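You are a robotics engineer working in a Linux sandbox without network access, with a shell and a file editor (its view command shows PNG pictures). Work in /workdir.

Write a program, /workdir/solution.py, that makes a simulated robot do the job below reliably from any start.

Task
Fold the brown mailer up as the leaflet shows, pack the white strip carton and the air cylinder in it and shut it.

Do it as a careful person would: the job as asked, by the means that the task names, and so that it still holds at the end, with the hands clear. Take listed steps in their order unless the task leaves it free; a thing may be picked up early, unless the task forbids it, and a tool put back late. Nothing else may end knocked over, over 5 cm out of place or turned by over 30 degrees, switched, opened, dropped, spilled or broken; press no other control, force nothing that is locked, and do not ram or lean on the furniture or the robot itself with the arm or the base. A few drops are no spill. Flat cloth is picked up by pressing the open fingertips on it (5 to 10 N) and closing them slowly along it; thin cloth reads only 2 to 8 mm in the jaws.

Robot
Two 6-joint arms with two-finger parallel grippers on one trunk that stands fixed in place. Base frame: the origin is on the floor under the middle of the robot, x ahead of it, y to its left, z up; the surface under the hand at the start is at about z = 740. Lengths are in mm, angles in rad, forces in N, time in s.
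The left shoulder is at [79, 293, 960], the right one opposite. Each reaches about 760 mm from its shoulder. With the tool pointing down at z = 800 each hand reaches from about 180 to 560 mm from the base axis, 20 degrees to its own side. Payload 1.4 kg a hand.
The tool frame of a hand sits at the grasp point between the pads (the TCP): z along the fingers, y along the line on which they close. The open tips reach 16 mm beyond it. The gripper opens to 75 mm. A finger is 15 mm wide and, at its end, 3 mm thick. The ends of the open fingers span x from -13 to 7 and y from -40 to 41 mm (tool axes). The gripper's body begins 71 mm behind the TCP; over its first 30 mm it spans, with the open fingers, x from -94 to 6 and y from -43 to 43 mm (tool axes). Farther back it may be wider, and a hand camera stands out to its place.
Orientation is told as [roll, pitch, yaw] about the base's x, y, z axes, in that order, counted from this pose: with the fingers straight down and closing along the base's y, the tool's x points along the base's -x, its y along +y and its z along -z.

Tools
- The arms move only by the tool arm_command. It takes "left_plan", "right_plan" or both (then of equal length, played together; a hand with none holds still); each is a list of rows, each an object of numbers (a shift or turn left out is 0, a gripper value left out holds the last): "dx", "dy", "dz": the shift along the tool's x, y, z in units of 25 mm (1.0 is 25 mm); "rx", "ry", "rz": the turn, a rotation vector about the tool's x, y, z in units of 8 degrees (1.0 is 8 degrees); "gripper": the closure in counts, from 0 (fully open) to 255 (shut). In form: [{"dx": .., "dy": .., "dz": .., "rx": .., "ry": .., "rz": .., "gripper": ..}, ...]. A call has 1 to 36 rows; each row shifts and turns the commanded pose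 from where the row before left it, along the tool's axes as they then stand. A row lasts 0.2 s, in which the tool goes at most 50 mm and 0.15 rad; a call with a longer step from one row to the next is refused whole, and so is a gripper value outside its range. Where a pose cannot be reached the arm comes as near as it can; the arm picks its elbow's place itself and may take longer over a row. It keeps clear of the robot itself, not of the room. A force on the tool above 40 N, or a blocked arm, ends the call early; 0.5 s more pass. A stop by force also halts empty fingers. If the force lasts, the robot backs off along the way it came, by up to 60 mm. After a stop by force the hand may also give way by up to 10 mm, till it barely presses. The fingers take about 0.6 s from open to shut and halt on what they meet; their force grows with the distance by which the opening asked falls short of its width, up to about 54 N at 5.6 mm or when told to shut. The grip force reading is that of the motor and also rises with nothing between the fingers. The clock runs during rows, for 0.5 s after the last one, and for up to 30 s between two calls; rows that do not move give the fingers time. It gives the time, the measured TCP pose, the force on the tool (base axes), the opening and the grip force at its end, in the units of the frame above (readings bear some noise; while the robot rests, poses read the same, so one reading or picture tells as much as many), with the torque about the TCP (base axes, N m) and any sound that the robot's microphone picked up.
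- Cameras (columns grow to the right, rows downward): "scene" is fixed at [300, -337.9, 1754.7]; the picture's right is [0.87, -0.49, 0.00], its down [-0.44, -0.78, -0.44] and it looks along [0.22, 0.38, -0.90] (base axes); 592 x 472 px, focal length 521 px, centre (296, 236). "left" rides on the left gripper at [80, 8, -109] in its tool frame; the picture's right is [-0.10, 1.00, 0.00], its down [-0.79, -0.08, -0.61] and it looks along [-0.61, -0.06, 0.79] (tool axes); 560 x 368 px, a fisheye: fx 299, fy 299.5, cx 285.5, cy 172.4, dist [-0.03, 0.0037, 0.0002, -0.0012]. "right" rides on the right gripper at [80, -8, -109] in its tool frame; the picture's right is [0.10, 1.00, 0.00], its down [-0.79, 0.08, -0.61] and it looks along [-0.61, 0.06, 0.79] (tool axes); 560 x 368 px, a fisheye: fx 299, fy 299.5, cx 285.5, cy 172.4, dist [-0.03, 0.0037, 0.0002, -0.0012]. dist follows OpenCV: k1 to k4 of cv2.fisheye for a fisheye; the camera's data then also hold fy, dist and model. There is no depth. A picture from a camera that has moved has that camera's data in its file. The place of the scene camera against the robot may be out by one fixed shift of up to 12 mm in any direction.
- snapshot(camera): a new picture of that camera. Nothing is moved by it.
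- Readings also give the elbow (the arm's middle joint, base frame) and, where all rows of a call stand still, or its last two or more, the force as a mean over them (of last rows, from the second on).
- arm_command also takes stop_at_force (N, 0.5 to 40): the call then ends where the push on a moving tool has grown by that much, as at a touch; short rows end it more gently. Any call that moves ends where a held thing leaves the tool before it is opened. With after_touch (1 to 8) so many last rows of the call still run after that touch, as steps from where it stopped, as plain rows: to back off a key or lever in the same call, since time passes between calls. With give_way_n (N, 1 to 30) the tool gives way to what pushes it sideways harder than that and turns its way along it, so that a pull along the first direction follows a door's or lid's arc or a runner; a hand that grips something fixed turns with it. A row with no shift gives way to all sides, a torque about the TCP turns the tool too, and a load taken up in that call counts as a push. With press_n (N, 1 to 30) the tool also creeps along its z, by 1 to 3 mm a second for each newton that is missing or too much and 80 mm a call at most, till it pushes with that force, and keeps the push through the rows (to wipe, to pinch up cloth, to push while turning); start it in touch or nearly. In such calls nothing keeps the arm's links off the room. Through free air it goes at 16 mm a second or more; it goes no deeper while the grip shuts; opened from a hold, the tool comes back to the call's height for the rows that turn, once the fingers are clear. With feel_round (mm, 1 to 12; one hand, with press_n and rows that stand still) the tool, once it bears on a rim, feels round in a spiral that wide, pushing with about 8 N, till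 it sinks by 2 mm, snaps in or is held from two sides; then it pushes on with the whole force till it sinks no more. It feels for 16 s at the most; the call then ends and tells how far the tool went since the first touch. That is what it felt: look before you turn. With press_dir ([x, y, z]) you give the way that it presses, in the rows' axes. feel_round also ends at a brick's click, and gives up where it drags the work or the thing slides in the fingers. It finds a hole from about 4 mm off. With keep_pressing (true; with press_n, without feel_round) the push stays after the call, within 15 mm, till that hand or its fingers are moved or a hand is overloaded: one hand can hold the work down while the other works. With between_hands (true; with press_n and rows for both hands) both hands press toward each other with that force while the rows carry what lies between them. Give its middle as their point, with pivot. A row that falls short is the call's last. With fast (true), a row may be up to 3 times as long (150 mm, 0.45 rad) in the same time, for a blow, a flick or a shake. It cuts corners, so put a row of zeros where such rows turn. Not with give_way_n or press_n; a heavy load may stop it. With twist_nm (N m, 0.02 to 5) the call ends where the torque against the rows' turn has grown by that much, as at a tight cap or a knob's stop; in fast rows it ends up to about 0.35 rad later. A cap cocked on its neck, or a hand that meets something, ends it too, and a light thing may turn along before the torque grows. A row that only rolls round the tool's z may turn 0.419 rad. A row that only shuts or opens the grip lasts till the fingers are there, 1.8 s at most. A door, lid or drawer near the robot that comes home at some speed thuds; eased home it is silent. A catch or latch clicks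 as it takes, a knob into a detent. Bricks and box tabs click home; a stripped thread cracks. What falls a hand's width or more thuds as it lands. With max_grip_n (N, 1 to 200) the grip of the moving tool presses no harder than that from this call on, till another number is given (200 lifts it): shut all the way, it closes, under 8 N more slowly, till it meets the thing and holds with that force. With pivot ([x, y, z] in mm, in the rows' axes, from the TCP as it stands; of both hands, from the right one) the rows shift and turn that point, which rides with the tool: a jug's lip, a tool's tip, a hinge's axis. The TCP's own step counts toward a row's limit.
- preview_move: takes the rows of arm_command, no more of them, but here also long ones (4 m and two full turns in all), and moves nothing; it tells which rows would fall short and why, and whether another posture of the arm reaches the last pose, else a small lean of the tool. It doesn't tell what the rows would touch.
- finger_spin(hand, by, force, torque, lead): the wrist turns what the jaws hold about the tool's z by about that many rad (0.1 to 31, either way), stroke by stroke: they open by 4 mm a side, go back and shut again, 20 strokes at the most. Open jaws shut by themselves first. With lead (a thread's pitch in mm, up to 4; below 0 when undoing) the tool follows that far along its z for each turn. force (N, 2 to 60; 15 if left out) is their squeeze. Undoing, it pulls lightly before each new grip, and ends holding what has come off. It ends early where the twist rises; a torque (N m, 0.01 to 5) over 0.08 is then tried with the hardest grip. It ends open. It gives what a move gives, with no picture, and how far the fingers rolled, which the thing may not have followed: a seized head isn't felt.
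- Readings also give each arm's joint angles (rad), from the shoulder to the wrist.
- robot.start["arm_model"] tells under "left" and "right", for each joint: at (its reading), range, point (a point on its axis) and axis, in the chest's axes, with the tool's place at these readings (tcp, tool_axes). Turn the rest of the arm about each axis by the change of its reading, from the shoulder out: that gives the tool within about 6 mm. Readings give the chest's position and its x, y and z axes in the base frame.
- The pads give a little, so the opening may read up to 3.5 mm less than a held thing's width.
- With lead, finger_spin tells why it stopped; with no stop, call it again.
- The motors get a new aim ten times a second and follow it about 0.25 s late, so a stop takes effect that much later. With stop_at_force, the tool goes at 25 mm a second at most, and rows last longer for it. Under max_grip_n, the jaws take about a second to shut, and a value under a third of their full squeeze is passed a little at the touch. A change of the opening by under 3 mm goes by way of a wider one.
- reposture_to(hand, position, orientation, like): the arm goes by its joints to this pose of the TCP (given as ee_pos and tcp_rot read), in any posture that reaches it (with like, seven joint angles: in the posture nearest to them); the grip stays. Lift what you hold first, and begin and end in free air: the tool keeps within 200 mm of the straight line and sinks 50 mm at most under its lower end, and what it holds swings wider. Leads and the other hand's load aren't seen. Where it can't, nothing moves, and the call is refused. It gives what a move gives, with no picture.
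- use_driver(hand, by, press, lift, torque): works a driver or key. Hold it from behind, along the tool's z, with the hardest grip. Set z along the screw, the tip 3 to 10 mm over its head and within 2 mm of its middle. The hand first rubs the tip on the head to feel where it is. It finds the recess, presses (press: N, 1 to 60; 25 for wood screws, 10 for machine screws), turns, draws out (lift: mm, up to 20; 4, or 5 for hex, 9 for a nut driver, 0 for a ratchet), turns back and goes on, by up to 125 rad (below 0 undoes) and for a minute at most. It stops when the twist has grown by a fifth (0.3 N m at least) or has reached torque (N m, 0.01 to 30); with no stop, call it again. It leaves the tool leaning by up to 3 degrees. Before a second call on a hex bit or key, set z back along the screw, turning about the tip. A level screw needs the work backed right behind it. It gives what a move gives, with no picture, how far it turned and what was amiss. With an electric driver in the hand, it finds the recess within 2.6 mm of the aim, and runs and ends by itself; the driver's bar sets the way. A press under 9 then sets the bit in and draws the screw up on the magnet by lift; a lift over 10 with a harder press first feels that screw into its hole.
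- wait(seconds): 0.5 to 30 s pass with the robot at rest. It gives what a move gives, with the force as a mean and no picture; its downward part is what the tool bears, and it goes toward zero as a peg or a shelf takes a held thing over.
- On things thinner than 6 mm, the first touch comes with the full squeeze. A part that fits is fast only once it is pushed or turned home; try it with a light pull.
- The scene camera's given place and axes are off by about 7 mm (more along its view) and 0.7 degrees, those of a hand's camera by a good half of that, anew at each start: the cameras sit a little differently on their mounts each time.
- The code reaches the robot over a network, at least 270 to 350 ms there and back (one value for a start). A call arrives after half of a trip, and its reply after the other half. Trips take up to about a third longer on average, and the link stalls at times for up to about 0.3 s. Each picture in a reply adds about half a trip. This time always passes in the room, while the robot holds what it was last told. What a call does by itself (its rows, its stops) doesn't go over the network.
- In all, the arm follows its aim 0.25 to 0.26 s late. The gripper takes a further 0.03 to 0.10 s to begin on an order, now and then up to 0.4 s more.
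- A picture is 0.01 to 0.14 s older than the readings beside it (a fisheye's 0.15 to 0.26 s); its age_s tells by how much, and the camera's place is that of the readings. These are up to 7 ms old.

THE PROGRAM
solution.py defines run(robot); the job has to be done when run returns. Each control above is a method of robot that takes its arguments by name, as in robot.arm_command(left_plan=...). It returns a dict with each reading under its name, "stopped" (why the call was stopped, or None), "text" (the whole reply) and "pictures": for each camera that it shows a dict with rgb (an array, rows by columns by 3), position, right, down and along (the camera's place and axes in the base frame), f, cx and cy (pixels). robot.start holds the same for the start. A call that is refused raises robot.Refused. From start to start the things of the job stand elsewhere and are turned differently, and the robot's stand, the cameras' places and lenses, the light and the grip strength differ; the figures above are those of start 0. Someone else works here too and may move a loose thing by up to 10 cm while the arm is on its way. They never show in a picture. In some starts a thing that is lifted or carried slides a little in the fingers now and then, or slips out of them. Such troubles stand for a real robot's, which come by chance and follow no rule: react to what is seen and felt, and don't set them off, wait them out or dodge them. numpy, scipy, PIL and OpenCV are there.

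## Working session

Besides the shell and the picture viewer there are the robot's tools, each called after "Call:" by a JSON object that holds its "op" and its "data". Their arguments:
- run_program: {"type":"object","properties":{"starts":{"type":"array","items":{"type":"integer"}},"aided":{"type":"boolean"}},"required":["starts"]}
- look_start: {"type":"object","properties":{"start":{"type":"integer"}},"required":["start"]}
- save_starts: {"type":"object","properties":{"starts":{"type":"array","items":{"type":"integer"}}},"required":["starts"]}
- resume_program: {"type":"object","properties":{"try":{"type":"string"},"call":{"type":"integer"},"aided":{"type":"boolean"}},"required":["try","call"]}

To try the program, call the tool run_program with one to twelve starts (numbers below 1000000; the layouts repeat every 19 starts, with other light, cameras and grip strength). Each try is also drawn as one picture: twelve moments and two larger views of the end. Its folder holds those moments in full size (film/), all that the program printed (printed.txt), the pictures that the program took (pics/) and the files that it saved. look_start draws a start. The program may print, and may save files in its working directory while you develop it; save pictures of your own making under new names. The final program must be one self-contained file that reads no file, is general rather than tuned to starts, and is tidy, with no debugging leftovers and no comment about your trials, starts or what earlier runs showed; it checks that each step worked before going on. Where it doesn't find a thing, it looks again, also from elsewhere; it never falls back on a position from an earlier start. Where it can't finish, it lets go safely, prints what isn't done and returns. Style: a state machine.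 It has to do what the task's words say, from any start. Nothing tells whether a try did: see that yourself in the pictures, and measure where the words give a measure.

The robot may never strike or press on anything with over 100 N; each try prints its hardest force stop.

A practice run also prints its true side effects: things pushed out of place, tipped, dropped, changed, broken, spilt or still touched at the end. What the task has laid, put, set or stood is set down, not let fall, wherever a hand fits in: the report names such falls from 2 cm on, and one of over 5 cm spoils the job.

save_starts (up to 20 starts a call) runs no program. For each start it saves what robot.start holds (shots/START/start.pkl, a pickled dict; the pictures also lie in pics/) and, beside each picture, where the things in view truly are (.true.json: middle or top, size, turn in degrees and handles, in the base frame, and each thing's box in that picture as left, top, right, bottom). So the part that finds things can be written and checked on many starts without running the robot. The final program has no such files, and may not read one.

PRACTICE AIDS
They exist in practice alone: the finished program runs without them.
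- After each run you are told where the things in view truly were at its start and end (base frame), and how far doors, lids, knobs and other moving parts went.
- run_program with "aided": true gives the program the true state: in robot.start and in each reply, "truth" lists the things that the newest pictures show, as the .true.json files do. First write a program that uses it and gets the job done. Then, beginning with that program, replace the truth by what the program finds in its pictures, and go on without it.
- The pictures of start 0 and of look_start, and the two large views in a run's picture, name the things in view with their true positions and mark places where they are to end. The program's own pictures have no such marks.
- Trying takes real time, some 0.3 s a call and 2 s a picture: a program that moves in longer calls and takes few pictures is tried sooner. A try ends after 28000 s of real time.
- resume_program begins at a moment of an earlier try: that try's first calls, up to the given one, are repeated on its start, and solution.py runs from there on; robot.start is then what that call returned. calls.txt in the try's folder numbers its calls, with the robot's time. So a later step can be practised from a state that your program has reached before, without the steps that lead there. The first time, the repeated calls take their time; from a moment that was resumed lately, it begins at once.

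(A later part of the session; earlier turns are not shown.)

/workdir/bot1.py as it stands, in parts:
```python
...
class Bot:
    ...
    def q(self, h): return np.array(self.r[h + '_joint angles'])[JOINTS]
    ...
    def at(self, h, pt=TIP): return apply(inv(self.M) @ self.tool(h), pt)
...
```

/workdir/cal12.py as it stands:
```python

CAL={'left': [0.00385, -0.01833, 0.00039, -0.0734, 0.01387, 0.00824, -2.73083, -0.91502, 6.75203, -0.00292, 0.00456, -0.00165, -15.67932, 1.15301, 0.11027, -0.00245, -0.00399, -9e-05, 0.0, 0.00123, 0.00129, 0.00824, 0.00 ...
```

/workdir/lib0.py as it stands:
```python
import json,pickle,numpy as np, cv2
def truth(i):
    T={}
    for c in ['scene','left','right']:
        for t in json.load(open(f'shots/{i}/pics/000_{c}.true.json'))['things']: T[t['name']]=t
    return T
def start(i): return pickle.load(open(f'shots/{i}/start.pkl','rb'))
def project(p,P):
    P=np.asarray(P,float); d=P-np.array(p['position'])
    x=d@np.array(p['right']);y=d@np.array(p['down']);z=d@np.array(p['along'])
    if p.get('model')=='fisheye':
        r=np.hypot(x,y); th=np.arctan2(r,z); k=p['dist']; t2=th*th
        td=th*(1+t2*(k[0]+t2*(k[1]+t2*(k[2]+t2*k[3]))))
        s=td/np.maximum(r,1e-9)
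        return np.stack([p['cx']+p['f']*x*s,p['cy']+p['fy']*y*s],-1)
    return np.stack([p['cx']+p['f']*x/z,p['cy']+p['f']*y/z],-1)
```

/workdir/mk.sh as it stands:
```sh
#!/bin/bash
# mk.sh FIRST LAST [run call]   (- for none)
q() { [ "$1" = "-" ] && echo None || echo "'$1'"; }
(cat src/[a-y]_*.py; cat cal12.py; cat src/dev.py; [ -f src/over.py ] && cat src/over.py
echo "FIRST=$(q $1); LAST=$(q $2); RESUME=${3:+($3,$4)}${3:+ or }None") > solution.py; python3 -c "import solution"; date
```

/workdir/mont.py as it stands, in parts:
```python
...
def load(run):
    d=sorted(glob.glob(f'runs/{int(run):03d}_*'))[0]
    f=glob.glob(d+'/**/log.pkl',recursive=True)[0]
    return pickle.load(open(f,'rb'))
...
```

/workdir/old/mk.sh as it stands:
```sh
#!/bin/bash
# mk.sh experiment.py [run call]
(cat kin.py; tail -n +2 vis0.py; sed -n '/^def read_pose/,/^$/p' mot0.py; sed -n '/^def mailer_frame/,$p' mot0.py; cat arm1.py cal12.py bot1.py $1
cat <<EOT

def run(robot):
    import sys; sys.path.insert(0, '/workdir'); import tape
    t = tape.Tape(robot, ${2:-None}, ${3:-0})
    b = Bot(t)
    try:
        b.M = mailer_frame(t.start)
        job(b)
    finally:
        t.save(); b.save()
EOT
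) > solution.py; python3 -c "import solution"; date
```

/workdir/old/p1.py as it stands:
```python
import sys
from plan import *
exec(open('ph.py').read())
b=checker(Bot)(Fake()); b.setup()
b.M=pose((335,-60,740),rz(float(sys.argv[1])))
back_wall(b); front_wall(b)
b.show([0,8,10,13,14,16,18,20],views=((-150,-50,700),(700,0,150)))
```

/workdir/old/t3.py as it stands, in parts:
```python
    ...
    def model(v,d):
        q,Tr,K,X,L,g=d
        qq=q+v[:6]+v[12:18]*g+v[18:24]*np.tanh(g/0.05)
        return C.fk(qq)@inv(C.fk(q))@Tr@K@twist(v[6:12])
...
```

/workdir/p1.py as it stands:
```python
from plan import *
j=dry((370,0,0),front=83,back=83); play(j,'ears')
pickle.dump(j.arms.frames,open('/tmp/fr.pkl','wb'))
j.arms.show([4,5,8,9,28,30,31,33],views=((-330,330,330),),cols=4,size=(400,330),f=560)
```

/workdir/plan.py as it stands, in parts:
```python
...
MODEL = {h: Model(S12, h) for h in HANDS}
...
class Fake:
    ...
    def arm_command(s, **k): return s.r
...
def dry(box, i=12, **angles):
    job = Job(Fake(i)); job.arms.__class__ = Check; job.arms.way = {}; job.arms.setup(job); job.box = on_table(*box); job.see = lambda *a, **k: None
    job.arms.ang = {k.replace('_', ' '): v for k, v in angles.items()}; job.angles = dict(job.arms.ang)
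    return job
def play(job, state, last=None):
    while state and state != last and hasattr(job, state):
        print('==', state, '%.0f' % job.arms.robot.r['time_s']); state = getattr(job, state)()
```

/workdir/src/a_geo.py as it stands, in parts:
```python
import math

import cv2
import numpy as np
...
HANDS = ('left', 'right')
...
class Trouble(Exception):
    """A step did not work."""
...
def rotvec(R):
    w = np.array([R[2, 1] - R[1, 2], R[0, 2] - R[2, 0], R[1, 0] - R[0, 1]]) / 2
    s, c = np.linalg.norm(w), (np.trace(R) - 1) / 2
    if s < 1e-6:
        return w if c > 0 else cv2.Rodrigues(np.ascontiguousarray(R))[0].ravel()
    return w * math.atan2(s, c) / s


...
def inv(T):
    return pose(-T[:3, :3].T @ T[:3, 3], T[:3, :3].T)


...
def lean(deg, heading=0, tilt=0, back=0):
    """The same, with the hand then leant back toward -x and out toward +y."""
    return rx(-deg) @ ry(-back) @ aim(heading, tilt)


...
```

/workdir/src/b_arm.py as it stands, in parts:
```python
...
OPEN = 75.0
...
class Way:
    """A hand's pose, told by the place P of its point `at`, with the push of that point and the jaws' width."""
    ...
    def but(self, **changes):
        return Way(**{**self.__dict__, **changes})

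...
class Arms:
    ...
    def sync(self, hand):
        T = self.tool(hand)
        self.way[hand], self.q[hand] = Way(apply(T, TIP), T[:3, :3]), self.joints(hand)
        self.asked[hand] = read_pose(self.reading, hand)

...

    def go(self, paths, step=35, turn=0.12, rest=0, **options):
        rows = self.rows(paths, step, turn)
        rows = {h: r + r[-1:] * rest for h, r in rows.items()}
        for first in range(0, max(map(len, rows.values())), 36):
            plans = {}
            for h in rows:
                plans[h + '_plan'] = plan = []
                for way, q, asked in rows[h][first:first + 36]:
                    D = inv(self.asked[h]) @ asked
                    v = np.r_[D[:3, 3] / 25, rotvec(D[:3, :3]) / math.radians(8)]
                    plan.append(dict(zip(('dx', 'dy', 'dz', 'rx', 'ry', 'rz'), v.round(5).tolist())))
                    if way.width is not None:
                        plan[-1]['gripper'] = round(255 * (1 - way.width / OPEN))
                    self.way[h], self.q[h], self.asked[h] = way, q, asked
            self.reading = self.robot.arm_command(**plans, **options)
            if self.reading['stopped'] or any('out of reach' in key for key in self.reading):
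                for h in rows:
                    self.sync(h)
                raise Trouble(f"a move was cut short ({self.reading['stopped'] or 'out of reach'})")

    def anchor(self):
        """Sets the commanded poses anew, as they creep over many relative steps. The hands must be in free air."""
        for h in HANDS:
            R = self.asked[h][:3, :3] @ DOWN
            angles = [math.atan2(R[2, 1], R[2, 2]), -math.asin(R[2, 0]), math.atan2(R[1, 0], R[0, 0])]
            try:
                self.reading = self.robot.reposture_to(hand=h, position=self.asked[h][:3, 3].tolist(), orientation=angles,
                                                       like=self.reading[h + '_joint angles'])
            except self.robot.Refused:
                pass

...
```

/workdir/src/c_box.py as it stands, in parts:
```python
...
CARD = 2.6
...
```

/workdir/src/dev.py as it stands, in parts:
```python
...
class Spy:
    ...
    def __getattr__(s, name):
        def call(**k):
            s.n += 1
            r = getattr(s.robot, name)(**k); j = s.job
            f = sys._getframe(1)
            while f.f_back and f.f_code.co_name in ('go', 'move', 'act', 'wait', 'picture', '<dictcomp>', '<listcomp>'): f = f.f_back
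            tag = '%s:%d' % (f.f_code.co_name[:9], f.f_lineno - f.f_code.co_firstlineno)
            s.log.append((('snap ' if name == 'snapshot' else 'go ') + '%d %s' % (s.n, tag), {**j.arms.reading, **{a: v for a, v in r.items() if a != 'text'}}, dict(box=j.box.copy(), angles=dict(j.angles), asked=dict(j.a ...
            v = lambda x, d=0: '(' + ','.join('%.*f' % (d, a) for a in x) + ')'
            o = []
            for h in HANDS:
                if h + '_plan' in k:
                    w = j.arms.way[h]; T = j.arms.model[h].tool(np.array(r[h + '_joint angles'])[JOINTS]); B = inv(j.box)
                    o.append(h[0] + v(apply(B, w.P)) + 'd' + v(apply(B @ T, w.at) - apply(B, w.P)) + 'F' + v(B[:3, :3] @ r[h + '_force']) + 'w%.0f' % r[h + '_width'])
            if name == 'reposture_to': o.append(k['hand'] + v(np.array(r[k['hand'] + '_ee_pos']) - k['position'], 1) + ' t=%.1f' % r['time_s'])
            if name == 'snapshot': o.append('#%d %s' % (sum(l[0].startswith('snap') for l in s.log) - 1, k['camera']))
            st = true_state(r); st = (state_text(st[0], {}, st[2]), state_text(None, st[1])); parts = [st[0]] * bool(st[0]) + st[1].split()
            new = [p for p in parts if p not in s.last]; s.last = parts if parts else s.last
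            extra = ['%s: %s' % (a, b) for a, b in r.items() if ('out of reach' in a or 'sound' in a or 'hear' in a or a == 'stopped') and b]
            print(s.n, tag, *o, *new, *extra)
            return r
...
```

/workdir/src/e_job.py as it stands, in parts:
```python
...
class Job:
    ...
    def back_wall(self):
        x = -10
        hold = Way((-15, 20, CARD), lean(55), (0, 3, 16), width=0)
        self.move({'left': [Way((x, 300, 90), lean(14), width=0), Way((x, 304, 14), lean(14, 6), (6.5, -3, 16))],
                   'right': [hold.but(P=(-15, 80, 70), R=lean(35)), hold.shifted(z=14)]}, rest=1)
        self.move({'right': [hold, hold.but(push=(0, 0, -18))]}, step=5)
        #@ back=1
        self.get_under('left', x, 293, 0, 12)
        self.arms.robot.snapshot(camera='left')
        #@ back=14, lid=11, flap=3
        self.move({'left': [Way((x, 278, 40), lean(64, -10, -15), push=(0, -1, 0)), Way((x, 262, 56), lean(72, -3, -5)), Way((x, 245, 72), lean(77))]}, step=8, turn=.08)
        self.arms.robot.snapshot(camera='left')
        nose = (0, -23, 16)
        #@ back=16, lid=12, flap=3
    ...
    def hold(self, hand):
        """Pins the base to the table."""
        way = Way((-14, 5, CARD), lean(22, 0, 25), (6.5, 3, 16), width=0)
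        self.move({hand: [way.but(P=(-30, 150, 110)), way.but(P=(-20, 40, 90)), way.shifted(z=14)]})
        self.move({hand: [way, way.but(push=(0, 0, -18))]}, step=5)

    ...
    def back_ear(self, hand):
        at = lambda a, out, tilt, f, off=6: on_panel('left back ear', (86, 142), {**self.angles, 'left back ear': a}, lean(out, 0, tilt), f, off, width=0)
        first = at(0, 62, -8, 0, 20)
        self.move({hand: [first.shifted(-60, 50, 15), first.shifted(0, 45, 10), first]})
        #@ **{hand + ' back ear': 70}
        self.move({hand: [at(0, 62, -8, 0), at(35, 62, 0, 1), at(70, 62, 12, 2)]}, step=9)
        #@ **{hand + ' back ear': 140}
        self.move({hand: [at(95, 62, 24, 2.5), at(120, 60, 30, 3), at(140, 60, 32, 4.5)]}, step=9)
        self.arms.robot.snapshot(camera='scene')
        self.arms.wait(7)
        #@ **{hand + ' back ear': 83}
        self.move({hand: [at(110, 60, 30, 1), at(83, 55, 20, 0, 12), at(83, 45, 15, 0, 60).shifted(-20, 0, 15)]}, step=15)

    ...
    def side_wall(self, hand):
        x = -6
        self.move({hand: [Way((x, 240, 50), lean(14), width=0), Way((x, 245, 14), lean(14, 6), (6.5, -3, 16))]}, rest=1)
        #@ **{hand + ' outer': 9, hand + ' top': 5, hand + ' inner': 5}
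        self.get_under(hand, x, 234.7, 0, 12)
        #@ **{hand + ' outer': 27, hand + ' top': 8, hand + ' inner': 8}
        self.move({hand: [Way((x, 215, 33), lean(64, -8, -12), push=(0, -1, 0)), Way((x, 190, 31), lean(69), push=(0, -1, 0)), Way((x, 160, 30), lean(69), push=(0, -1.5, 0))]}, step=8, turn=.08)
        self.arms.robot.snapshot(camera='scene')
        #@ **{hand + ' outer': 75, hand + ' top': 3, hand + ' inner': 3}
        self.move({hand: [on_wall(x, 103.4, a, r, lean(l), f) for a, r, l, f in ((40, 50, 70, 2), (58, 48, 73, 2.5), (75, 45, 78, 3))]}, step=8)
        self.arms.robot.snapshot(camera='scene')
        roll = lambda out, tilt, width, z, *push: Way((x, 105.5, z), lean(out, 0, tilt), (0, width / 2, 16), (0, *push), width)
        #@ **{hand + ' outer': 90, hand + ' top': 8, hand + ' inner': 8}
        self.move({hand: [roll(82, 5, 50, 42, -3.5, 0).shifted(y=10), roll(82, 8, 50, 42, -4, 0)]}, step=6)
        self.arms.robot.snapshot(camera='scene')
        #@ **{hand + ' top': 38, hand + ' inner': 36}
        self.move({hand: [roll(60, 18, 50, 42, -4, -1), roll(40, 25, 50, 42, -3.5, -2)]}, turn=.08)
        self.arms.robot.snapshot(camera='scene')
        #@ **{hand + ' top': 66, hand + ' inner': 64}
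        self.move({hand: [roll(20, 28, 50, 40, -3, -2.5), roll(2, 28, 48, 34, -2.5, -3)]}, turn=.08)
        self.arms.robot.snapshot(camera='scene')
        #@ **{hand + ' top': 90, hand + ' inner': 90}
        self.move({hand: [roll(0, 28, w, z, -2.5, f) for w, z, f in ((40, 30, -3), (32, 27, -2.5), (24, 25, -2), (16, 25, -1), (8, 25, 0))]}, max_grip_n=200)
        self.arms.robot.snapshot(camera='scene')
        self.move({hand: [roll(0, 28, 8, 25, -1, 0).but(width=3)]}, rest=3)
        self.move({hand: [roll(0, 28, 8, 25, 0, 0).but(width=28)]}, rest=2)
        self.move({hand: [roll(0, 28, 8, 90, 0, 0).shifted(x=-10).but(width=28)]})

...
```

View /workdir/pics/m.png

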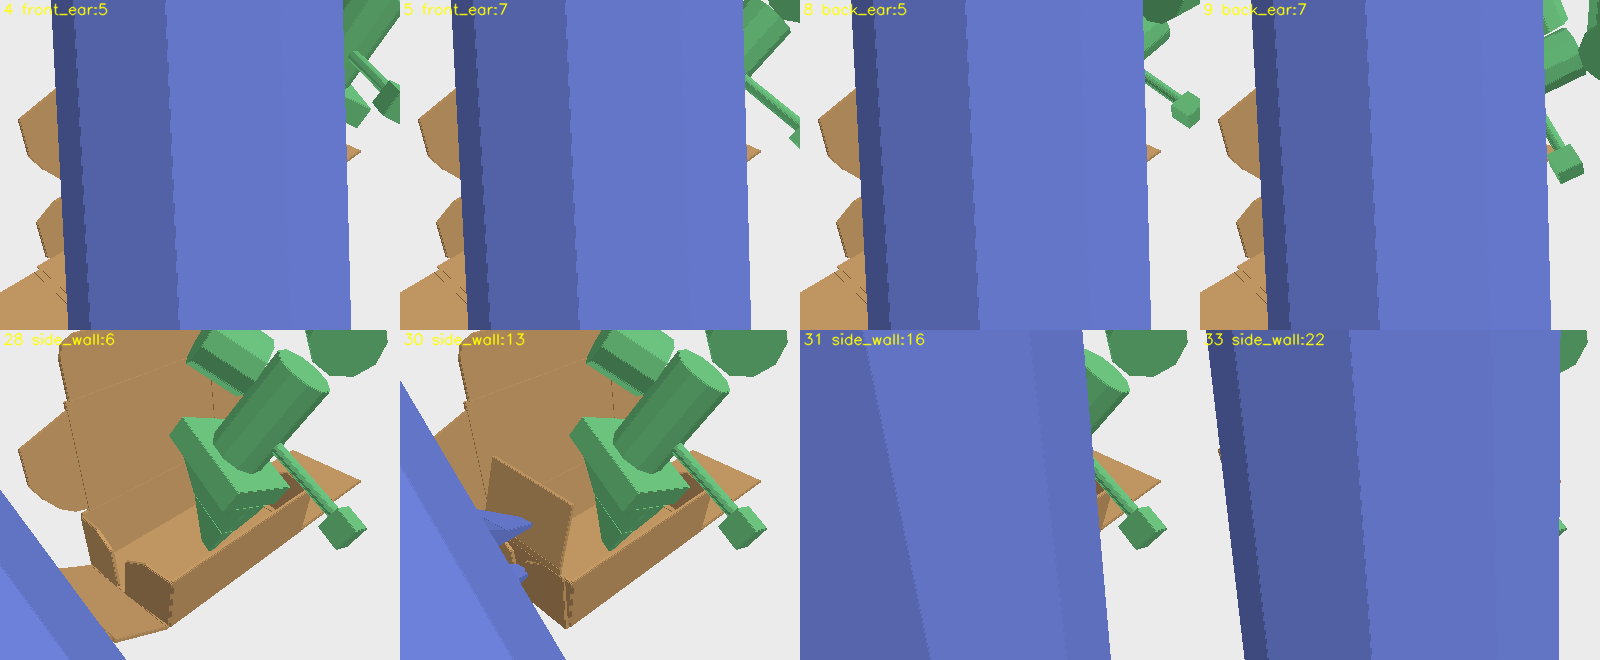

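```bash
cd /workdir; python3 - <<'E'
s=open('src/e_job.py').read()
s=s.replace("Way((-14, 5, CARD), lean(22, 0, 25)","Way((-14, 8, CARD), lean(23, 0, 25)")
s=s.replace("roll(2, 28, 48, 34, -2.5, -3)","roll(8, 28, 48, 34, -2.5, -3)").replace("roll(0, 28, ","roll(5, 28, ")
s=s.replace("at(140, 60, 32, 4.5)","at(140, 63, 32, 4.5)").replace("max_grip_n=200","max_grip_n=30")
open('src/e_job.py','w').write(s)
E
sed -i '$d' p1.py; python3 p1.py | grep -E "hands|wing|bar|tab"; ./mk.sh - pack 22 18
```

```text
 9  34.6 back_ear:7   r-box=6(body/right wing)
20  79.3 back_ear:7   l-box=6(body/left wing)
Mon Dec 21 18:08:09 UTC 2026
```

Call:
{"op": "resume_program", "data": {"try": "022_start12", "call": 18, "aided": true}}

```text
start 12: the program ran to its end; ended at 57 s after 14 calls; force stops 1, the hardest at 40 N; side effects: spares box is still touched; spares box flap is still touched; picture: runs/027_start12/film.png
truly, at the start (base frame, mm): brown mailer middle [295.0, -13.0, 741.0], turned -88.0 degrees; white strip carton middle [498.0, -335.0, 750.0], turned -36.0 degrees; brown mailer inside top [299.0, -12.0, 743.0], turned -88.0 degrees; air cylinder middle [407.0, 323.0, 749.0], turned 85.0 degrees; green plug gauge middle [432.0, -528.0, 782.0], turned -90.0 degrees; red plug gauge middle [432.0, -458.0, 782.0], turned -90.0 degrees; yellow oil bottle middle [462.0, -602.0, 790.0], turned -90.0 degrees; brown mailer left outer wall middle [290.0, 122.0, 741.0], turned to -0.0 degrees (shut 90.0, open 0.0); brown mailer left wall top middle [289.0, 157.0, 741.0], turned to 0.0 degrees (shut 90.0, open 0.0); brown mailer left back ear middle [380.0, 116.0, 741.0], turned to 0.0 degrees (shut 90.0, open 0.0); brown mailer left inner wall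 middle [288.0, 191.0, 741.0], turned to 0.0 degrees (shut 90.0, open 0.0); brown mailer left front ear middle [202.0, 111.0, 741.0], turned to -0.0 degrees (shut 90.0, open 0.0); brown mailer back wall middle [385.0, -10.0, 741.0], turned to -0.0 degrees (shut 90.0, open 0.0); brown mailer left lid wing middle [471.0, 108.0, 741.0], turned to 0.0 degrees (shut 90.0, open 0.0); brown mailer front wall middle [204.0, -15.0, 741.0], turned to 0.0 degrees (shut 90.0, open 0.0); brown mailer lid middle [474.0, -7.0, 741.0], turned to -0.0 degrees (shut 90.0, open 0.0)
truly, at the end (base frame, mm): brown mailer middle [334.0, -72.0, 749.0], turned 5.0 degrees; white strip carton middle [498.0, -335.0, 750.0], turned -36.0 degrees; brown mailer inside top [333.0, -68.0, 751.0], turned 5.0 degrees; air cylinder middle [407.0, 323.0, 749.0], turned 85.0 degrees; brown mailer tuck flap middle [313.0, 179.0, 825.0], turned to 2.6 degrees (shut 90.0, open 0.0); brown mailer front wall middle [341.0, -162.0, 742.0], turned to 5.1 degrees (shut 90.0, open 0.0); brown mailer lid middle [320.0, 100.0, 793.0], turned to 5.7 degrees (shut 90.0, open 0.0); brown mailer left outer wall middle [199.0, -83.0, 749.0], turned to 0.4 degrees (shut 90.0, open 0.0); brown mailer back wall middle [326.0, 17.0, 763.0], turned to 9.5 degrees (shut 90.0, open 0.0); brown mailer left front ear middle [215.0, -171.0, 742.0], turned to 0.1 degrees (shut 90.0, open 0.0); brown mailer left lid wing middle [205.0, 92.0, 793.0], turned to 0.0 degrees (shut 90.0, open 0.0); brown mailer right lid wing middle [435.0, 110.0, 793.0], turned to 0.1 degrees (shut 90.0, open 0.0); brown mailer right front ear middle [467.0, -150.0, 742.0], turned to 0.3 degrees (shut 90.0, open 0.0); brown mailer right outer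 wall middle [468.0, -61.0, 749.0], turned to 0.1 degrees (shut 90.0, open 0.0); brown mailer left wall top middle [164.0, -86.0, 749.0], turned to 0.1 degrees (shut 90.0, open 0.0); brown mailer left back ear middle [201.0, 5.0, 763.0], turned to 0.1 degrees (shut 90.0, open 0.0)
truly, parts that move: brown mailer left outer wall turns from 90 (shut) to 0 (open) degrees: -0 at the start, -0 to 0.6 on the way, 0.4 at the end; brown mailer left wall top turns from 90 (shut) to 0 (open) degrees: 0 at the start, 0 to 0.1 on the way, 0.1 at the end; brown mailer left back ear turns from 90 (shut) to 0 (open) degrees: 0 at the start, 0 to 0.1 on the way, 0.1 at the end; brown mailer left inner wall turns from 90 (shut) to 0 (open) degrees: 0 at the start, 0 to 0 on the way, 0 at the end; brown mailer left front ear turns from 90 (shut) to 0 (open) degrees: -0 at the start, -0 to 0.1 on the way, 0.1 at the end; brown mailer back wall turns from 90 (shut) to 0 (open) degrees: -0 at the start, -0 to 13.9 on the way, 9.5 at the end; brown mailer left lid wing turns from 90 (shut) to 0 (open) degrees: 0 at the start, 0 to 0 on the way, 0 at the end; brown mailer front wall turns from 90 (shut) to 0 (open) degrees: 0 at the start, 0 to 5.1 on the way, 5.1 at the end
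19 true_see:1 #0 scene M(334,-70,95.8 t0 z1)
   see M(334,-70,95.8)
== 19 back_wall t=33
20 back_wall:3 l(304,10,14)d(-1,2,2)F(0,-0,1)w0 r(-20,15,17)d(-2,-2,1)F(0,-0,-0)w0 M(334,-70,95.9 t0 z1)
21 back_wall:5 r(-20,15,3)d(-5,-0,-4)F(-0,2,20)w0 M(334,-70,95.8)
22 get_under:4 l(300,10,0)d(3,1,1)F(1,2,4)w0
23 get_under:5 l(293,10,0)d(-3,-1,2)F(7,-1,1)w0
24 get_under:6 l(293,10,10)d(-3,-0,3)F(5,2,1)w0 M(334,-70,95.9) B=1 lid=1
25 get_under:11 l(292,10,22)d(1,-0,-1)F(2,3,2)w0 B=2 lid=3
26 get_under:12 l(290,10,32)d(4,-0,-5)F(4,-1,-1)w0 B=4 lid=4
27 back_wall:8 #1 left
28 back_wall:10 l(245,10,72)d(3,-0,-5)F(-1,1,1)w0 M(335,-72,95.8) B=12 flap=4 Lo=1 lid=10
29 back_wall:11 #2 left
30 back_wall:14 l(230,10,68)d(2,-1,-2)F(2,-1,-1)w40 B=14 lid=11
31 back_wall:15 #3 left
32 back_wall:17 l(185,10,56)d(43,-5,9)F(-1,1,2)w40 M(334,-72,94.4 t6 z9) B=9 flap=3 F=5 lid=6 stopped: stopped in row 3 (right hand): the force on the tool passed its limit at 40 N (the readings are from after the stop); the commanded pose is now the measured one
t': [Way((x, 185, 56), lean(73), nose)]}, step=10)
    ~~~~~~~~~^^^^^^^^^^^^^^^^^^^^^^^^^^^^^^^^^^^^^^^^^^^^^^^^^^^^^^^^
  File "solution.py", line 436, in move
    self.arms.go({h: [w.sided(h).moved(self.frame) for w in ways] for h, ways in paths.items()}, **how)
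    ~~~~~~~~~~~~^^^^^^^^^^^^^^^^^^^^^^^^^^^^^^^^^^^^^^^^^^^^^^^^^^^^^^^^^^^^^^^^^^^^^^^^^^^^^^^^^^^^^^^
  File "solution.py", line 354, in go
    raise Trouble(f"a move was cut short ({self.reading['stopped'] or 'out of reach'})")
<run_path>.Trouble: a move was cut short (stopped in row 3 (right hand): the force on the tool passed its limit at 40 N (the readings are from after the stop); the commanded pose is now the measured one)
```

```bash
cd /workdir; python3 - <<'E'
from mont import *
np.set_printoptions(precision=2,suppress=True,linewidth=200)
for run in (27,25):
    L=load(run)
    for tag,r,x in L[1:18]:
        if tag.startswith('go'): print(tag,r['time_s'],r['right_ee_pos'],r['right_force'],r['right_moment'],r['right_joint angles'], x['asked']['right'][:3,3])
E
tail -5 runs/027_start12/calls.txt | cut -c1-600
```

```text
go 20 back_wall:3 36.6 [328.4, -103.6, 765.3] [0.1, 0.4, -0.3] [0.0, 0.0, 0.04] [0.208, 0.761, 0.0, 2.066, 0.244, 0.634, 0.101] [ 325.96 -102.27  764.27]
go 21 back_wall:5 39.1 [326.3, -106.8, 746.5] [-2.0, -0.3, 20.3] [0.14, -0.09, 0.0] [0.206, 0.81, 0.0, 2.07, 0.197, 0.653, 0.094] [ 321.41 -138.99  690.14]
go 22 get_under:4 40.5 [325.9, -106.3, 746.7] [-1.6, 0.0, 19.4] [0.19, -0.03, 0.02] [0.208, 0.81, 0.0, 2.07, 0.197, 0.653, 0.094] [ 321.41 -138.99  690.14]
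go 23 get_under:5 42.0 [325.9, -106.3, 746.7] [-0.2, -0.4, 20.2] [0.16, -0.05, 0.0] [0.208, 0.81, 0.0, 2.07, 0.197, 0.653, 0.094] [ 321.41 -138.99  690.14]
go 24 get_under:6 44.4 [325.9, -106.3, 746.7] [-1.2, -0.5, 19.5] [0.14, -0.04, 0.02] [0.208, 0.81, 0.0, 2.07, 0.195, 0.651, 0.094] [ 321.41 -138.99  690.14]
go 25 get_under:11 46.9 [325.9, -106.3, 746.7] [-1.3, -1.3, 19.8] [0.14, -0.06, -0.02] [0.208, 0.81, 0.0, 2.07, 0.195, 0.651, 0.094] [ 321.41 -138.99  690.14]
go 26 get_under:12 48.8 [325.9, -106.3, 746.7] [0.0, -0.1, 20.0] [0.13, -0.07, 0.0] [0.208, 0.81, 0.0, 2.07, 0.195, 0.651, 0.094] [ 321.41 -138.99  690.14]
go 28 back_wall:10 52.6 [325.7, -106.8, 746.8] [-1.0, -0.5, 20.1] [0.15, -0.01, -0.01] [0.206, 0.812, 0.0, 2.07, 0.197, 0.649, 0.094] [ 321.41 -138.99  690.14]
go 30 back_wall:14 55.3 [325.8, -106.9, 746.8] [-1.4, -0.3, 19.7] [0.16, -0.05, -0.02] [0.206, 0.812, 0.0, 2.07, 0.197, 0.649, 0.094] [ 321.41 -138.99  690.14]
go 32 back_wall:17 57.2 [323.6, -103.7, 755.9] [-2.3, 0.7, 3.8] [0.12, 0.04, -0.04] [0.199, 0.808, 0.0, 2.07, 0.209, 0.595, 0.103] [ 321.41 -138.99  690.14]
go 20 back_wall:3 36.6 [328.5, -103.3, 765.1] [0.2, 0.3, -0.4] [0.0, 0.0, 0.04] [0.209, 0.763, 0.0, 2.063, 0.246, 0.634, 0.098] [ 325.96 -102.27  764.27]
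go 21 back_wall:5 39.1 [326.1, -105.5, 746.4] [-0.9, -2.1, 21.0] [0.24, -0.07, 0.09] [0.213, 0.808, 0.0, 2.07, 0.194, 0.658, 0.098] [ 321.41 -138.99  690.14]
go 22 get_under:4 40.6 [326.4, -105.8, 746.7] [-2.0, -1.2, 19.9] [0.17, -0.02, 0.01] [0.211, 0.808, 0.0, 2.07, 0.194, 0.656, 0.098] [ 321.41 -138.99  690.14]
go 23 get_under:5 42.0 [326.4, -105.9, 746.7] [-2.9, 0.4, 19.5] [0.16, -0.03, 0.03] [0.211, 0.808, 0.0, 2.07, 0.194, 0.656, 0.098] [ 321.41 -138.99  690.14]
go 24 get_under:6 44.5 [326.3, -105.9, 746.6] [-1.7, -1.6, 20.2] [0.17, -0.09, 0.02] [0.211, 0.808, 0.0, 2.07, 0.194, 0.656, 0.098] [ 321.41 -138.99  690.14]
go 25 get_under:11 47.1 [326.3, -105.9, 746.7] [-0.8, -0.6, 20.0] [0.23, -0.07, 0.02] [0.211, 0.808, 0.0, 2.07, 0.194, 0.656, 0.098] [ 321.41 -138.99  690.14]
go 26 get_under:12 48.9 [326.3, -105.9, 746.7] [-1.7, -0.6, 19.8] [0.13, -0.06, 0.03] [0.209, 0.808, 0.0, 2.07, 0.194, 0.656, 0.098] [ 321.41 -138.99  690.14]
go 28 back_wall:10 52.5 [326.7, -106.3, 746.7] [-1.7, -1.7, 19.4] [0.18, -0.06, 0.03] [0.208, 0.81, 0.0, 2.068, 0.195, 0.654, 0.096] [ 321.41 -138.99  690.14]
go 30 back_wall:14 55.3 [326.7, -106.3, 746.7] [-2.0, -1.3, 19.8] [0.15, -0.11, 0.01] [0.208, 0.81, 0.0, 2.068, 0.195, 0.654, 0.096] [ 321.41 -138.99  690.14]
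go 32 back_wall:17 57.6 [327.3, -108.2, 746.9] [-1.6, -2.1, 20.6] [0.24, -0.1, 0.05] [0.201, 0.81, 0.0, 2.068, 0.199, 0.654, 0.096] [ 321.41 -138.99  690.14]
go 34 back_wall:20 59.9 [327.3, -108.2, 746.9] [-0.9, -3.4, 21.0] [0.2, -0.07, 0.05] [0.201, 0.81, 0.0, 2.068, 0.199, 0.654, 0.096] [ 321.41 -138.99  690.14]
28 52.6 s arm_command
29 52.9 s snapshot
30 55.3 s arm_command
31 55.6 s snapshot
32 57.2 s arm_command
```

View /workdir/runs/027_start12/film.png

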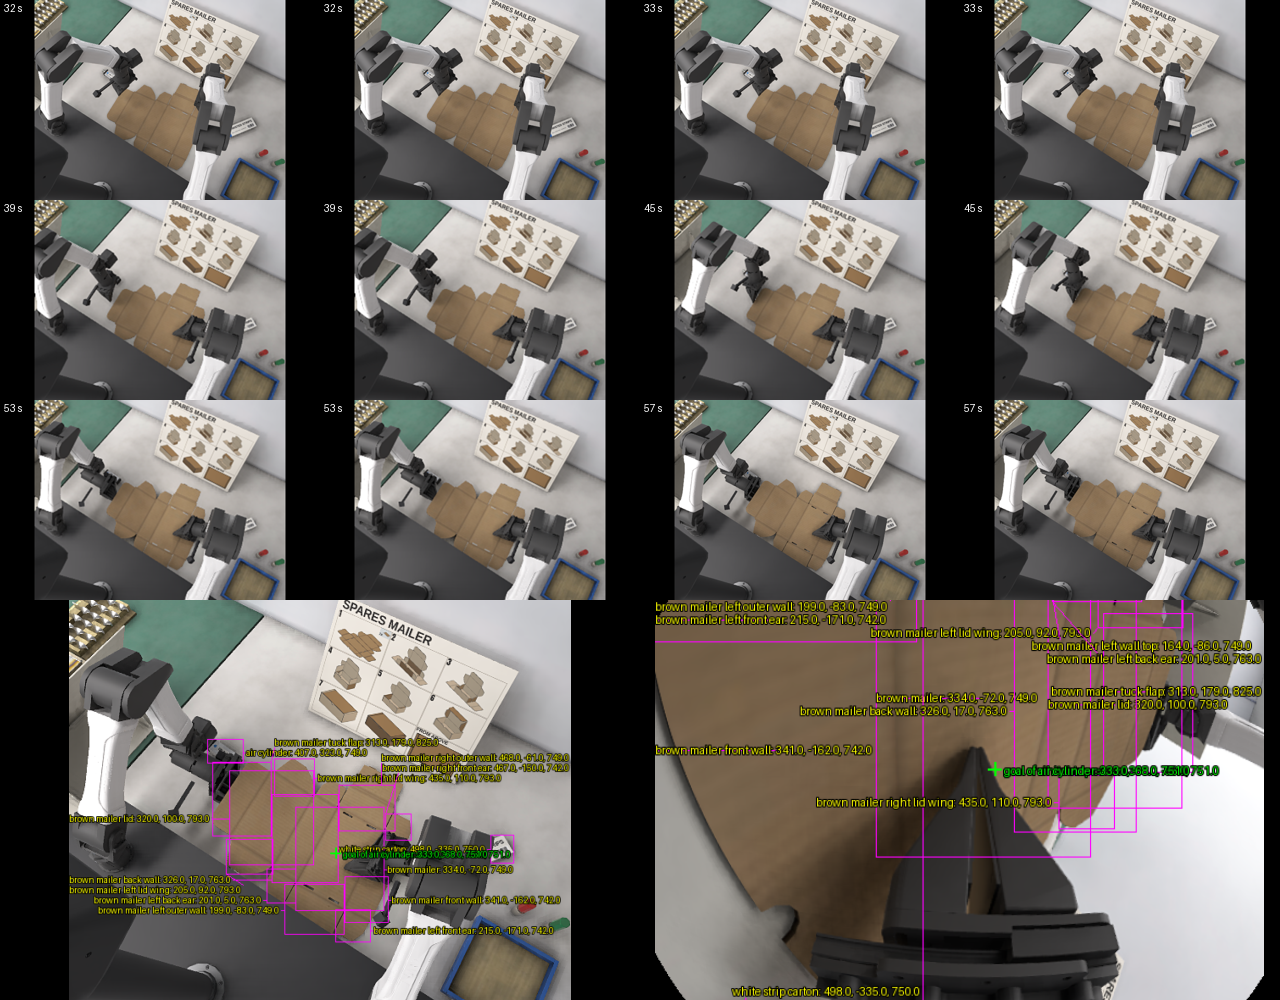

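```bash
cd /workdir; python3 - <<'E'
s=open('src/b_arm.py').read()
a=s.index("    def go(self"); b=s.index("    def anchor")
s=s[:a]+'''    def go(self, paths, step=35, turn=0.12, rest=0, retries=2, **options):
        rows = self.rows(paths, step, turn)
        rows = {h: r + r[-1:] * rest for h, r in rows.items()}
        for first in range(0, max(map(len, rows.values())), 36):
            plans = {h + '_plan': [self.row(h, *row) for row in rows[h][first:first + 36]] for h in rows}
            self.reading = self.robot.arm_command(**plans, **options)
            why = self.reading['stopped'] or ('out of reach' if any('out of reach' in key for key in self.reading) else '')
            if not why:
                continue
            pressing = {h: way for h, way in self.way.items() if h not in rows and f'({h} hand)' in why and way.push[2] < -10}
            for h in (*rows, *pressing):
                self.sync(h)
            number = re.search(r'row (\\d+)', why)
            if not (pressing and number and retries):
                raise Trouble(f'a move was cut short ({why})')
            # The hand that pins the work was jolted and has let up: it presses again, then the move goes on.
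            self.go({h: [way.but(push=(0, 0, 0)), way] for h, way in pressing.items()}, step=6, retries=0)
            done = first + max(int(number[1]) - 3, 0)
            return self.go({h: [row[0] for row in r[done:]] for h, r in rows.items()}, step, turn, 0, retries - 1, **options)

    def row(self, hand, way, q, asked):
        D = inv(self.asked[hand]) @ asked
        v = np.r_[D[:3, 3] / 25, rotvec(D[:3, :3]) / math.radians(8)]
        row = dict(zip(('dx', 'dy', 'dz', 'rx', 'ry', 'rz'), v.round(5).tolist()))
        if way.width is not None:
            row['gripper'] = round(255 * (1 - way.width / OPEN))
        self.way[hand], self.q[hand], self.asked[hand] = way, q, asked
        return row

'''+s[b:]
open('src/b_arm.py','w').write(s)
s=open('src/a_geo.py').read()
s=s.replace("import math\n","import math\nimport re\n")
open('src/a_geo.py','w').write(s)
s=open('src/e_job.py').read()
s=s.replace("(0, 0, -18)","(0, 0, -16)")
open('src/e_job.py','w').write(s)
s=open('src/dev.py').read()
s=s.replace("extra = ['%s: %s' % (a, b)","extra = ['%s: %s' % (a, str(b)[:110])")
open('src/dev.py','w').write(s)
E
./mk.sh - pack 22 18
```

```text
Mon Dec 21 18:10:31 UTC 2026
```

Call:
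{"op": "resume_program", "data": {"try": "022_start12", "call": 18, "aided": true}}

```text
start 12: the program ran to its end; ended at 94 s after 31 calls; force stops 0; side effects: spares box is still touched; spares box front is still touched; picture: runs/028_start12/film.png
truly, at the start (base frame, mm): brown mailer middle [295.0, -13.0, 741.0], turned -88.0 degrees; white strip carton middle [498.0, -335.0, 750.0], turned -36.0 degrees; brown mailer inside top [299.0, -12.0, 743.0], turned -88.0 degrees; air cylinder middle [407.0, 323.0, 749.0], turned 85.0 degrees; green plug gauge middle [432.0, -528.0, 782.0], turned -90.0 degrees; red plug gauge middle [432.0, -458.0, 782.0], turned -90.0 degrees; yellow oil bottle middle [462.0, -602.0, 790.0], turned -90.0 degrees; brown mailer left outer wall middle [290.0, 122.0, 741.0], turned to -0.0 degrees (shut 90.0, open 0.0); brown mailer left wall top middle [289.0, 157.0, 741.0], turned to 0.0 degrees (shut 90.0, open 0.0); brown mailer left back ear middle [380.0, 116.0, 741.0], turned to 0.0 degrees (shut 90.0, open 0.0); brown mailer left inner wall middle [288.0, 191.0, 741.0], turned to 0.0 degrees (shut 90.0, open 0.0); brown mailer left front ear middle [202.0, 111.0, 741.0], turned to -0.0 degrees (shut 90.0, open 0.0); brown mailer back wall middle [385.0, -10.0, 741.0], turned to -0.0 degrees (shut 90.0, open 0.0); brown mailer left lid wing middle [471.0, 108.0, 741.0], turned to 0.0 degrees (shut 90.0, open 0.0); brown mailer front wall middle [204.0, -15.0, 741.0], turned to 0.0 degrees (shut 90.0, open 0.0); brown mailer lid middle [474.0, -7.0, 741.0], turned to -0.0 degrees (shut 90.0, open 0.0)
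truly, at the end (base frame, mm): brown mailer middle [336.0, -74.0, 741.0], turned 5.0 degrees; white strip carton middle [498.0, -335.0, 750.0], turned -36.0 degrees; brown mailer inside top [336.0, -70.0, 743.0], turned 5.0 degrees; air cylinder middle [407.0, 323.0, 749.0], turned 85.0 degrees; brown mailer right front ear middle [470.0, -151.0, 742.0], turned to 0.3 degrees (shut 90.0, open 0.0); brown mailer back wall middle [330.0, -11.0, 773.0], turned to 82.2 degrees (shut 90.0, open 0.0); brown mailer front wall middle [344.0, -164.0, 742.0], turned to 0.2 degrees (shut 90.0, open 0.0); brown mailer left outer wall middle [201.0, -86.0, 742.0], turned to 0.1 degrees (shut 90.0, open 0.0); brown mailer left back ear middle [204.0, -21.0, 771.0], turned to -3.8 degrees (shut 90.0, open 0.0); brown mailer right outer wall middle [470.0, -62.0, 742.0], turned to 0.1 degrees (shut 90.0, open 0.0); brown mailer lid middle [329.0, -1.0, 861.0], turned to 1.7 degrees (shut 90.0, open 0.0); brown mailer left wall top middle [167.0, -90.0, 742.0], turned to 0.1 degrees (shut 90.0, open 0.0); brown mailer left front ear middle [218.0, -174.0, 742.0], turned to 0.2 degrees (shut 90.0, open 0.0); brown mailer left lid wing middle [214.0, -11.0, 862.0], turned to 0.0 degrees (shut 90.0, open 0.0); brown mailer right wall top middle [505.0, -58.0, 742.0], turned to 0.0 degrees (shut 90.0, open 0.0); brown mailer left inner wall middle [133.0, -93.0, 742.0], turned to 0.0 degrees (shut 90.0, open 0.0)
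truly, parts that move: brown mailer left outer wall turns from 90 (shut) to 0 (open) degrees: -0 at the start, -0 to 0.8 on the way, 0.1 at the end; brown mailer left wall top turns from 90 (shut) to 0 (open) degrees: 0 at the start, 0 to 0.1 on the way, 0.1 at the end; brown mailer left back ear turns from 90 (shut) to 0 (open) degrees: 0 at the start, -16.2 to 0.1 on the way, -3.8 at the end; brown mailer left inner wall turns from 90 (shut) to 0 (open) degrees: 0 at the start, 0 to 0 on the way, 0 at the end; brown mailer left front ear turns from 90 (shut) to 0 (open) degrees: -0 at the start, -0 to 0.2 on the way, 0.2 at the end; brown mailer back wall turns from 90 (shut) to 0 (open) degrees: -0 at the start, -0 to 142.3 on the way, 82.2 at the end; brown mailer left lid wing turns from 90 (shut) to 0 (open) degrees: 0 at the start, 0 to 0 on the way, 0 at the end; brown mailer front wall turns from 90 (shut) to 0 (open) degrees: 0 at the start, 0 to 0.4 on the way, 0.2 at the end
0 scene M(334,-70,95.8 t0 z1)
   see M(334,-70,95.8)
== 19 back_wall t=33
20 back_wall:3 l(304,10,14)d(-0,0,2)F(-0,-0,1)w0 r(-20,15,17)d(-2,-3,1)F(0,0,-0)w0 M(334,-70,95.9 t0 z1)
21 back_wall:5 r(-20,15,3)d(-3,-0,-4)F(-2,0,19)w0 M(334,-70,95.8)
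22 get_under:4 l(300,10,0)d(3,-1,1)F(2,-2,3)w0
23 get_under:5 l(293,10,0)d(-4,-2,3)F(6,-3,0)w0
24 get_under:6 l(293,10,10)d(-3,-0,3)F(5,3,1)w0 B=1 lid=1
25 get_under:11 l(292,10,22)d(1,-1,-1)F(3,-2,-2)w0 B=2 lid=3
26 get_under:12 l(290,10,32)d(4,-1,-5)F(4,-0,0)w0 M(334,-70,95.9) B=4 lid=4
27 back_wall:8 #1 left
28 back_wall:10 l(245,10,72)d(4,-1,-5)F(5,-2,-4)w0 M(335,-72,95.6) B=12 flap=4 Lo=1 lid=10
29 back_wall:11 #2 left
30 back_wall:14 l(230,10,68)d(2,-1,-1)F(1,-0,-0)w40 B=14 lid=11
31 back_wall:15 #3 left
32 back_wall:17 l(185,10,56)d(0,-1,-1)F(2,0,-1)w40 M(336,-74,95.0) B=17 flap=3 lid=14
33 back_wall:18 #4 left
34 back_wall:20 l(150,10,30)d(2,-1,-1)F(4,-1,2)w0 B=20
35 back_wall:21 #5 scene
36 back_wall:23 l(102,10,31)d(7,-0,-0)F(9,1,2)w0 B=32 flap=1 lid=8
37 back_wall:24 #6 left
38 back_wall:27 l(88,10,45)d(0,1,7)F(5,-2,-2)w0 B=58 lid=2
39 back_wall:29 l(53,10,53)d(-12,2,9)F(4,1,-2)w0 B=104
40 back_wall:31 l(21,10,37)d(-15,3,3)F(9,5,8)w0 B=141 LBe=-12 RBe=-12
41 back_wall:32 #7 scene B=142 LBe=-14 RBe=-14
42 back_wall:33 LBe=-16 RBe=-16
43 back_wall:35 l(90,10,55)d(-2,-1,-2)F(1,1,1)w0 B=83 LBe=-4 RBe=-4
44 true_see:1 #8 scene
   see M(336,-74,95.0) B=83 flap=1 LBe=-4 lid=2 RBe=-4
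== 44 front_wall t=81
45 front_wal:3 l(12,42,17)d(-1,-1,4)F(1,1,2)w0 r(-150,-58,40)d(-0,1,-4)F(-1,-1,-1)w50 M(336,-75,95.2) B=82
46 front_wal:6 l(12,42,3)d(2,-1,-1)F(-1,-1,18)w0
47 front_wal:7 r(-132,-58,14)d(0,-1,2)F(-1,4,-0)w50
48 get_under:4 r(-128,-58,0)d(1,-2,-1)F(-1,2,3)w50
49 get_under:5 r(-122,-58,0)d(3,-2,-1)F(-6,5,2)w50 M(336,-74,95.2)
turn=.06)
    ~~~~~~~~~^^^^^^^^^^^^^^^^^^^^^^^^^^^^^^^^^^^^^^^^^^^^^^^^^^^^^^^^^^^^^^^^^^^^^^^^^^^^^^^^^^^^^^^^^^^^^^^^
  File "solution.py", line 446, in move
    self.arms.go({h: [w.sided(h).moved(self.frame) for w in ways] for h, ways in paths.items()}, **how)
    ~~~~~~~~~~~~^^^^^^^^^^^^^^^^^^^^^^^^^^^^^^^^^^^^^^^^^^^^^^^^^^^^^^^^^^^^^^^^^^^^^^^^^^^^^^^^^^^^^^^
  File "solution.py", line 338, in go
    rows = self.rows(paths, step, turn)
  File "solution.py", line 326, in rows
    self.missed(h, miss)
    ~~~~~~~~~~~^^^^^^^^^
  File "solution.py", line 335, in missed
    raise Trouble(f'a pose is out of the {hand} arm\'s reach')
<run_path>.Trouble: a pose is out of the right arm's reach
```

```bash
cd /workdir; cat > p1.py <<'E'
from plan import *
from cal12 import CAL
c=MODEL['right'].chain; np.set_printoptions(precision=2); print(c.lo,c.hi,c.points,c.axes)
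for cal in (0,1):
    j=dry((336,-74,95))
    if cal:
        for h in HANDS: j.arms.model[h].error=np.array(CAL[h])
    j.arms.quiet=False
    play(j,'back_wall','ears')
E
python3 p1.py
```

```text
[-2.58 -1.54  0.03 -1.54  0.03 -2.06] [3.02 2.06 3.05 1.54 3.11 2.06] [[  59.9 -300.   919. ]
 [  75.8 -312.2  959.9]
 [ 164.2 -380.2 1199.2]
 [ 364.  -533.9 1190.4]
 [ 395.7 -558.3 1116.7]
 [ 364.3 -534.8 1081.1]] [[ 0.    0.    1.  ]
 [ 0.61  0.79  0.  ]
 [ 0.61  0.79  0.  ]
 [ 0.61  0.79  0.  ]
 [-0.79  0.61 -0.01]
 [-0.   -0.02 -1.  ]]
== back_wall 0
 0   4.1 back_wall:3  l-q4=0.14
 1   6.4 back_wall:5  r-box=6(body/front)
 2   7.9 get_under:4  r-box=6(body/front)
 3   9.4 get_under:5  r-box=6(body/front)
 4  11.9 get_under:6  r-box=6(body/front)
 5  14.4 get_under:11 r-box=6(body/front)
 6  16.3 get_under:12 r-box=6(body/front)
 7  19.4 back_wall:10 l-box=0(finger-/flap) l-tip=-4(tip-/flap) r-box=6(body/front)
 8  21.7 back_wall:14 l-box=-5(finger-/flap) l-tip=-4(tip-/flap) r-box=6(body/front)
 9  23.6 back_wall:17 l-box=4(finger-/flap) r-box=6(body/front)
10  25.5 back_wall:20 r-box=6(body/front)
11  27.4 back_wall:23 l-box=1(body/lid) l-tip=-1(tip-/back) r-box=6(body/front)
12  29.1 back_wall:27 l-box=5(body/lid) r-box=6(body/front)
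13  31.2 back_wall:29 l-tip=-1(tip-/back) r-box=6(body/front)
14  33.3 back_wall:31 l-tip=-1(tip-/back) r-box=4(body/lid)
15  44.6 back_wall:35 l-tip=-1(tip-/back) r-box=6(body/front)
== front_wall 45
16  50.3 front_wal:3  l-bar=23(cam/bar)
20  57.3 get_under:5  hands=23(body/finger+)
21  59.8 get_under:6  hands=19(yawmotor/cam) r-q4=0.10
22  62.3 get_under:8  r-tip=-1(tip-/front) r-q4=0.10
23  64.0 get_under:9  r-tip=-1(tip-/front) r-q4=0.14
24  67.1 front_wal:14 r-tip=-2(tip-/front)
25  69.2 front_wal:16 hands=16(body/tip+) r-tip=-2(tip-/front)
26  71.5 front_wal:19 hands=6(body/tip+)
27  82.6 front_wal:23 hands=6(body/tip+)
== turn_back 83
28  88.3 turn_back:2  l-bar=22(cam/bar)
30  92.1 carry:5      r-tip=-2(tip+/front)
31  95.4 carry:8      r-tip=-2(tip+/front)
36 108.1 carry:5      r-tip=-2(tip-/front)
37 111.4 carry:8      r-tip=-2(tip-/front)
== back_wall 0
 0   4.3 back_wall:3  l-q4=0.12 r-q4=0.17
 1   6.6 back_wall:5  r-tab=6(body) r-box=3(body/front)
 2   8.1 get_under:4  r-tab=6(body) r-box=3(body/front)
 3   9.6 get_under:5  r-tab=6(body) r-box=3(body/front)
 4  12.1 get_under:6  r-tab=6(body) r-box=3(body/front)
 5  14.6 get_under:11 r-tab=6(body) r-box=3(body/front)
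 6  16.5 get_under:12 r-tab=6(body) r-box=3(body/front)
 7  19.6 back_wall:10 l-box=-2(finger-/flap) l-tip=-4(tip-/flap) r-tab=6(body) r-box=3(body/front) l-q5=0.19
 8  21.9 back_wall:14 l-box=-7(finger-/flap) l-tip=-4(tip-/flap) r-tab=6(body) r-box=3(body/front) l-q5=0.19
 9  23.8 back_wall:17 l-tab=2(finger+) l-box=3(finger-/flap) r-tab=6(body) r-box=3(body/front)
10  25.7 back_wall:20 l-tab=-2(body) r-tab=6(body) r-box=3(body/front)
11  27.6 back_wall:23 l-tab=-4(body) l-box=5(body/lid) r-tab=6(body) r-box=3(body/front)
12  29.3 back_wall:27 l-tab=0(body) r-tab=6(body) r-box=3(body/front)
13  31.4 back_wall:29 r-tab=6(body) r-box=3(body/front)
14  33.5 back_wall:31 r-tab=6(body) r-box=3(body/front)
15  44.8 back_wall:35 r-tab=6(body) r-box=3(body/front)
== front_wall 45
16  50.5 front_wal:3  l-box=1(body/lid)
17  52.8 front_wal:6  l-box=0(body/lid)
18  54.5 front_wal:7  l-box=0(body/lid)
19  56.0 get_under:4  l-box=0(body/lid)
20  57.5 get_under:5  l-box=0(body/lid)
21  60.2 get_under:6  l-box=0(body/lid) r-tip=-1(tip+/right front ear) MISS right 52 r-q4=0.03 r-jump=0.30
22  62.7 get_under:8  l-box=0(body/lid) r-tab=6(finger-) r-tip=-2(tip-/front) MISS right 45 r-q4=0.03
23  64.4 get_under:9  l-box=0(body/lid) MISS right 9 r-q4=0.03
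24  67.5 front_wal:14 l-box=0(body/lid) r-tip=-3(tip-/front) r-q4=0.13
25  69.6 front_wal:16 hands=19(body/tip+) l-box=0(body/lid) r-tip=-3(tip-/front)
26  71.9 front_wal:19 hands=6(body/tip+) l-box=0(body/lid) r-tip=-1(tip-/front)
27  83.0 front_wal:23 hands=7(body/tip+) l-box=0(body/lid) r-tip=-1(tip-/front)
== turn_back 83
28  88.7 turn_back:2  l-box=0(body/lid)
30  92.5 carry:5      r-box=5(finger+/front) r-tip=-4(tip+/front)
31  95.8 carry:8      r-box=4(finger+/front) r-tip=-5(tip+/front)
36 108.5 carry:5      r-box=5(finger-/front) r-tip=-3(tip-/front)
37 111.8 carry:8      r-box=5(finger-/front) r-tip=-4(tip+/front)
```

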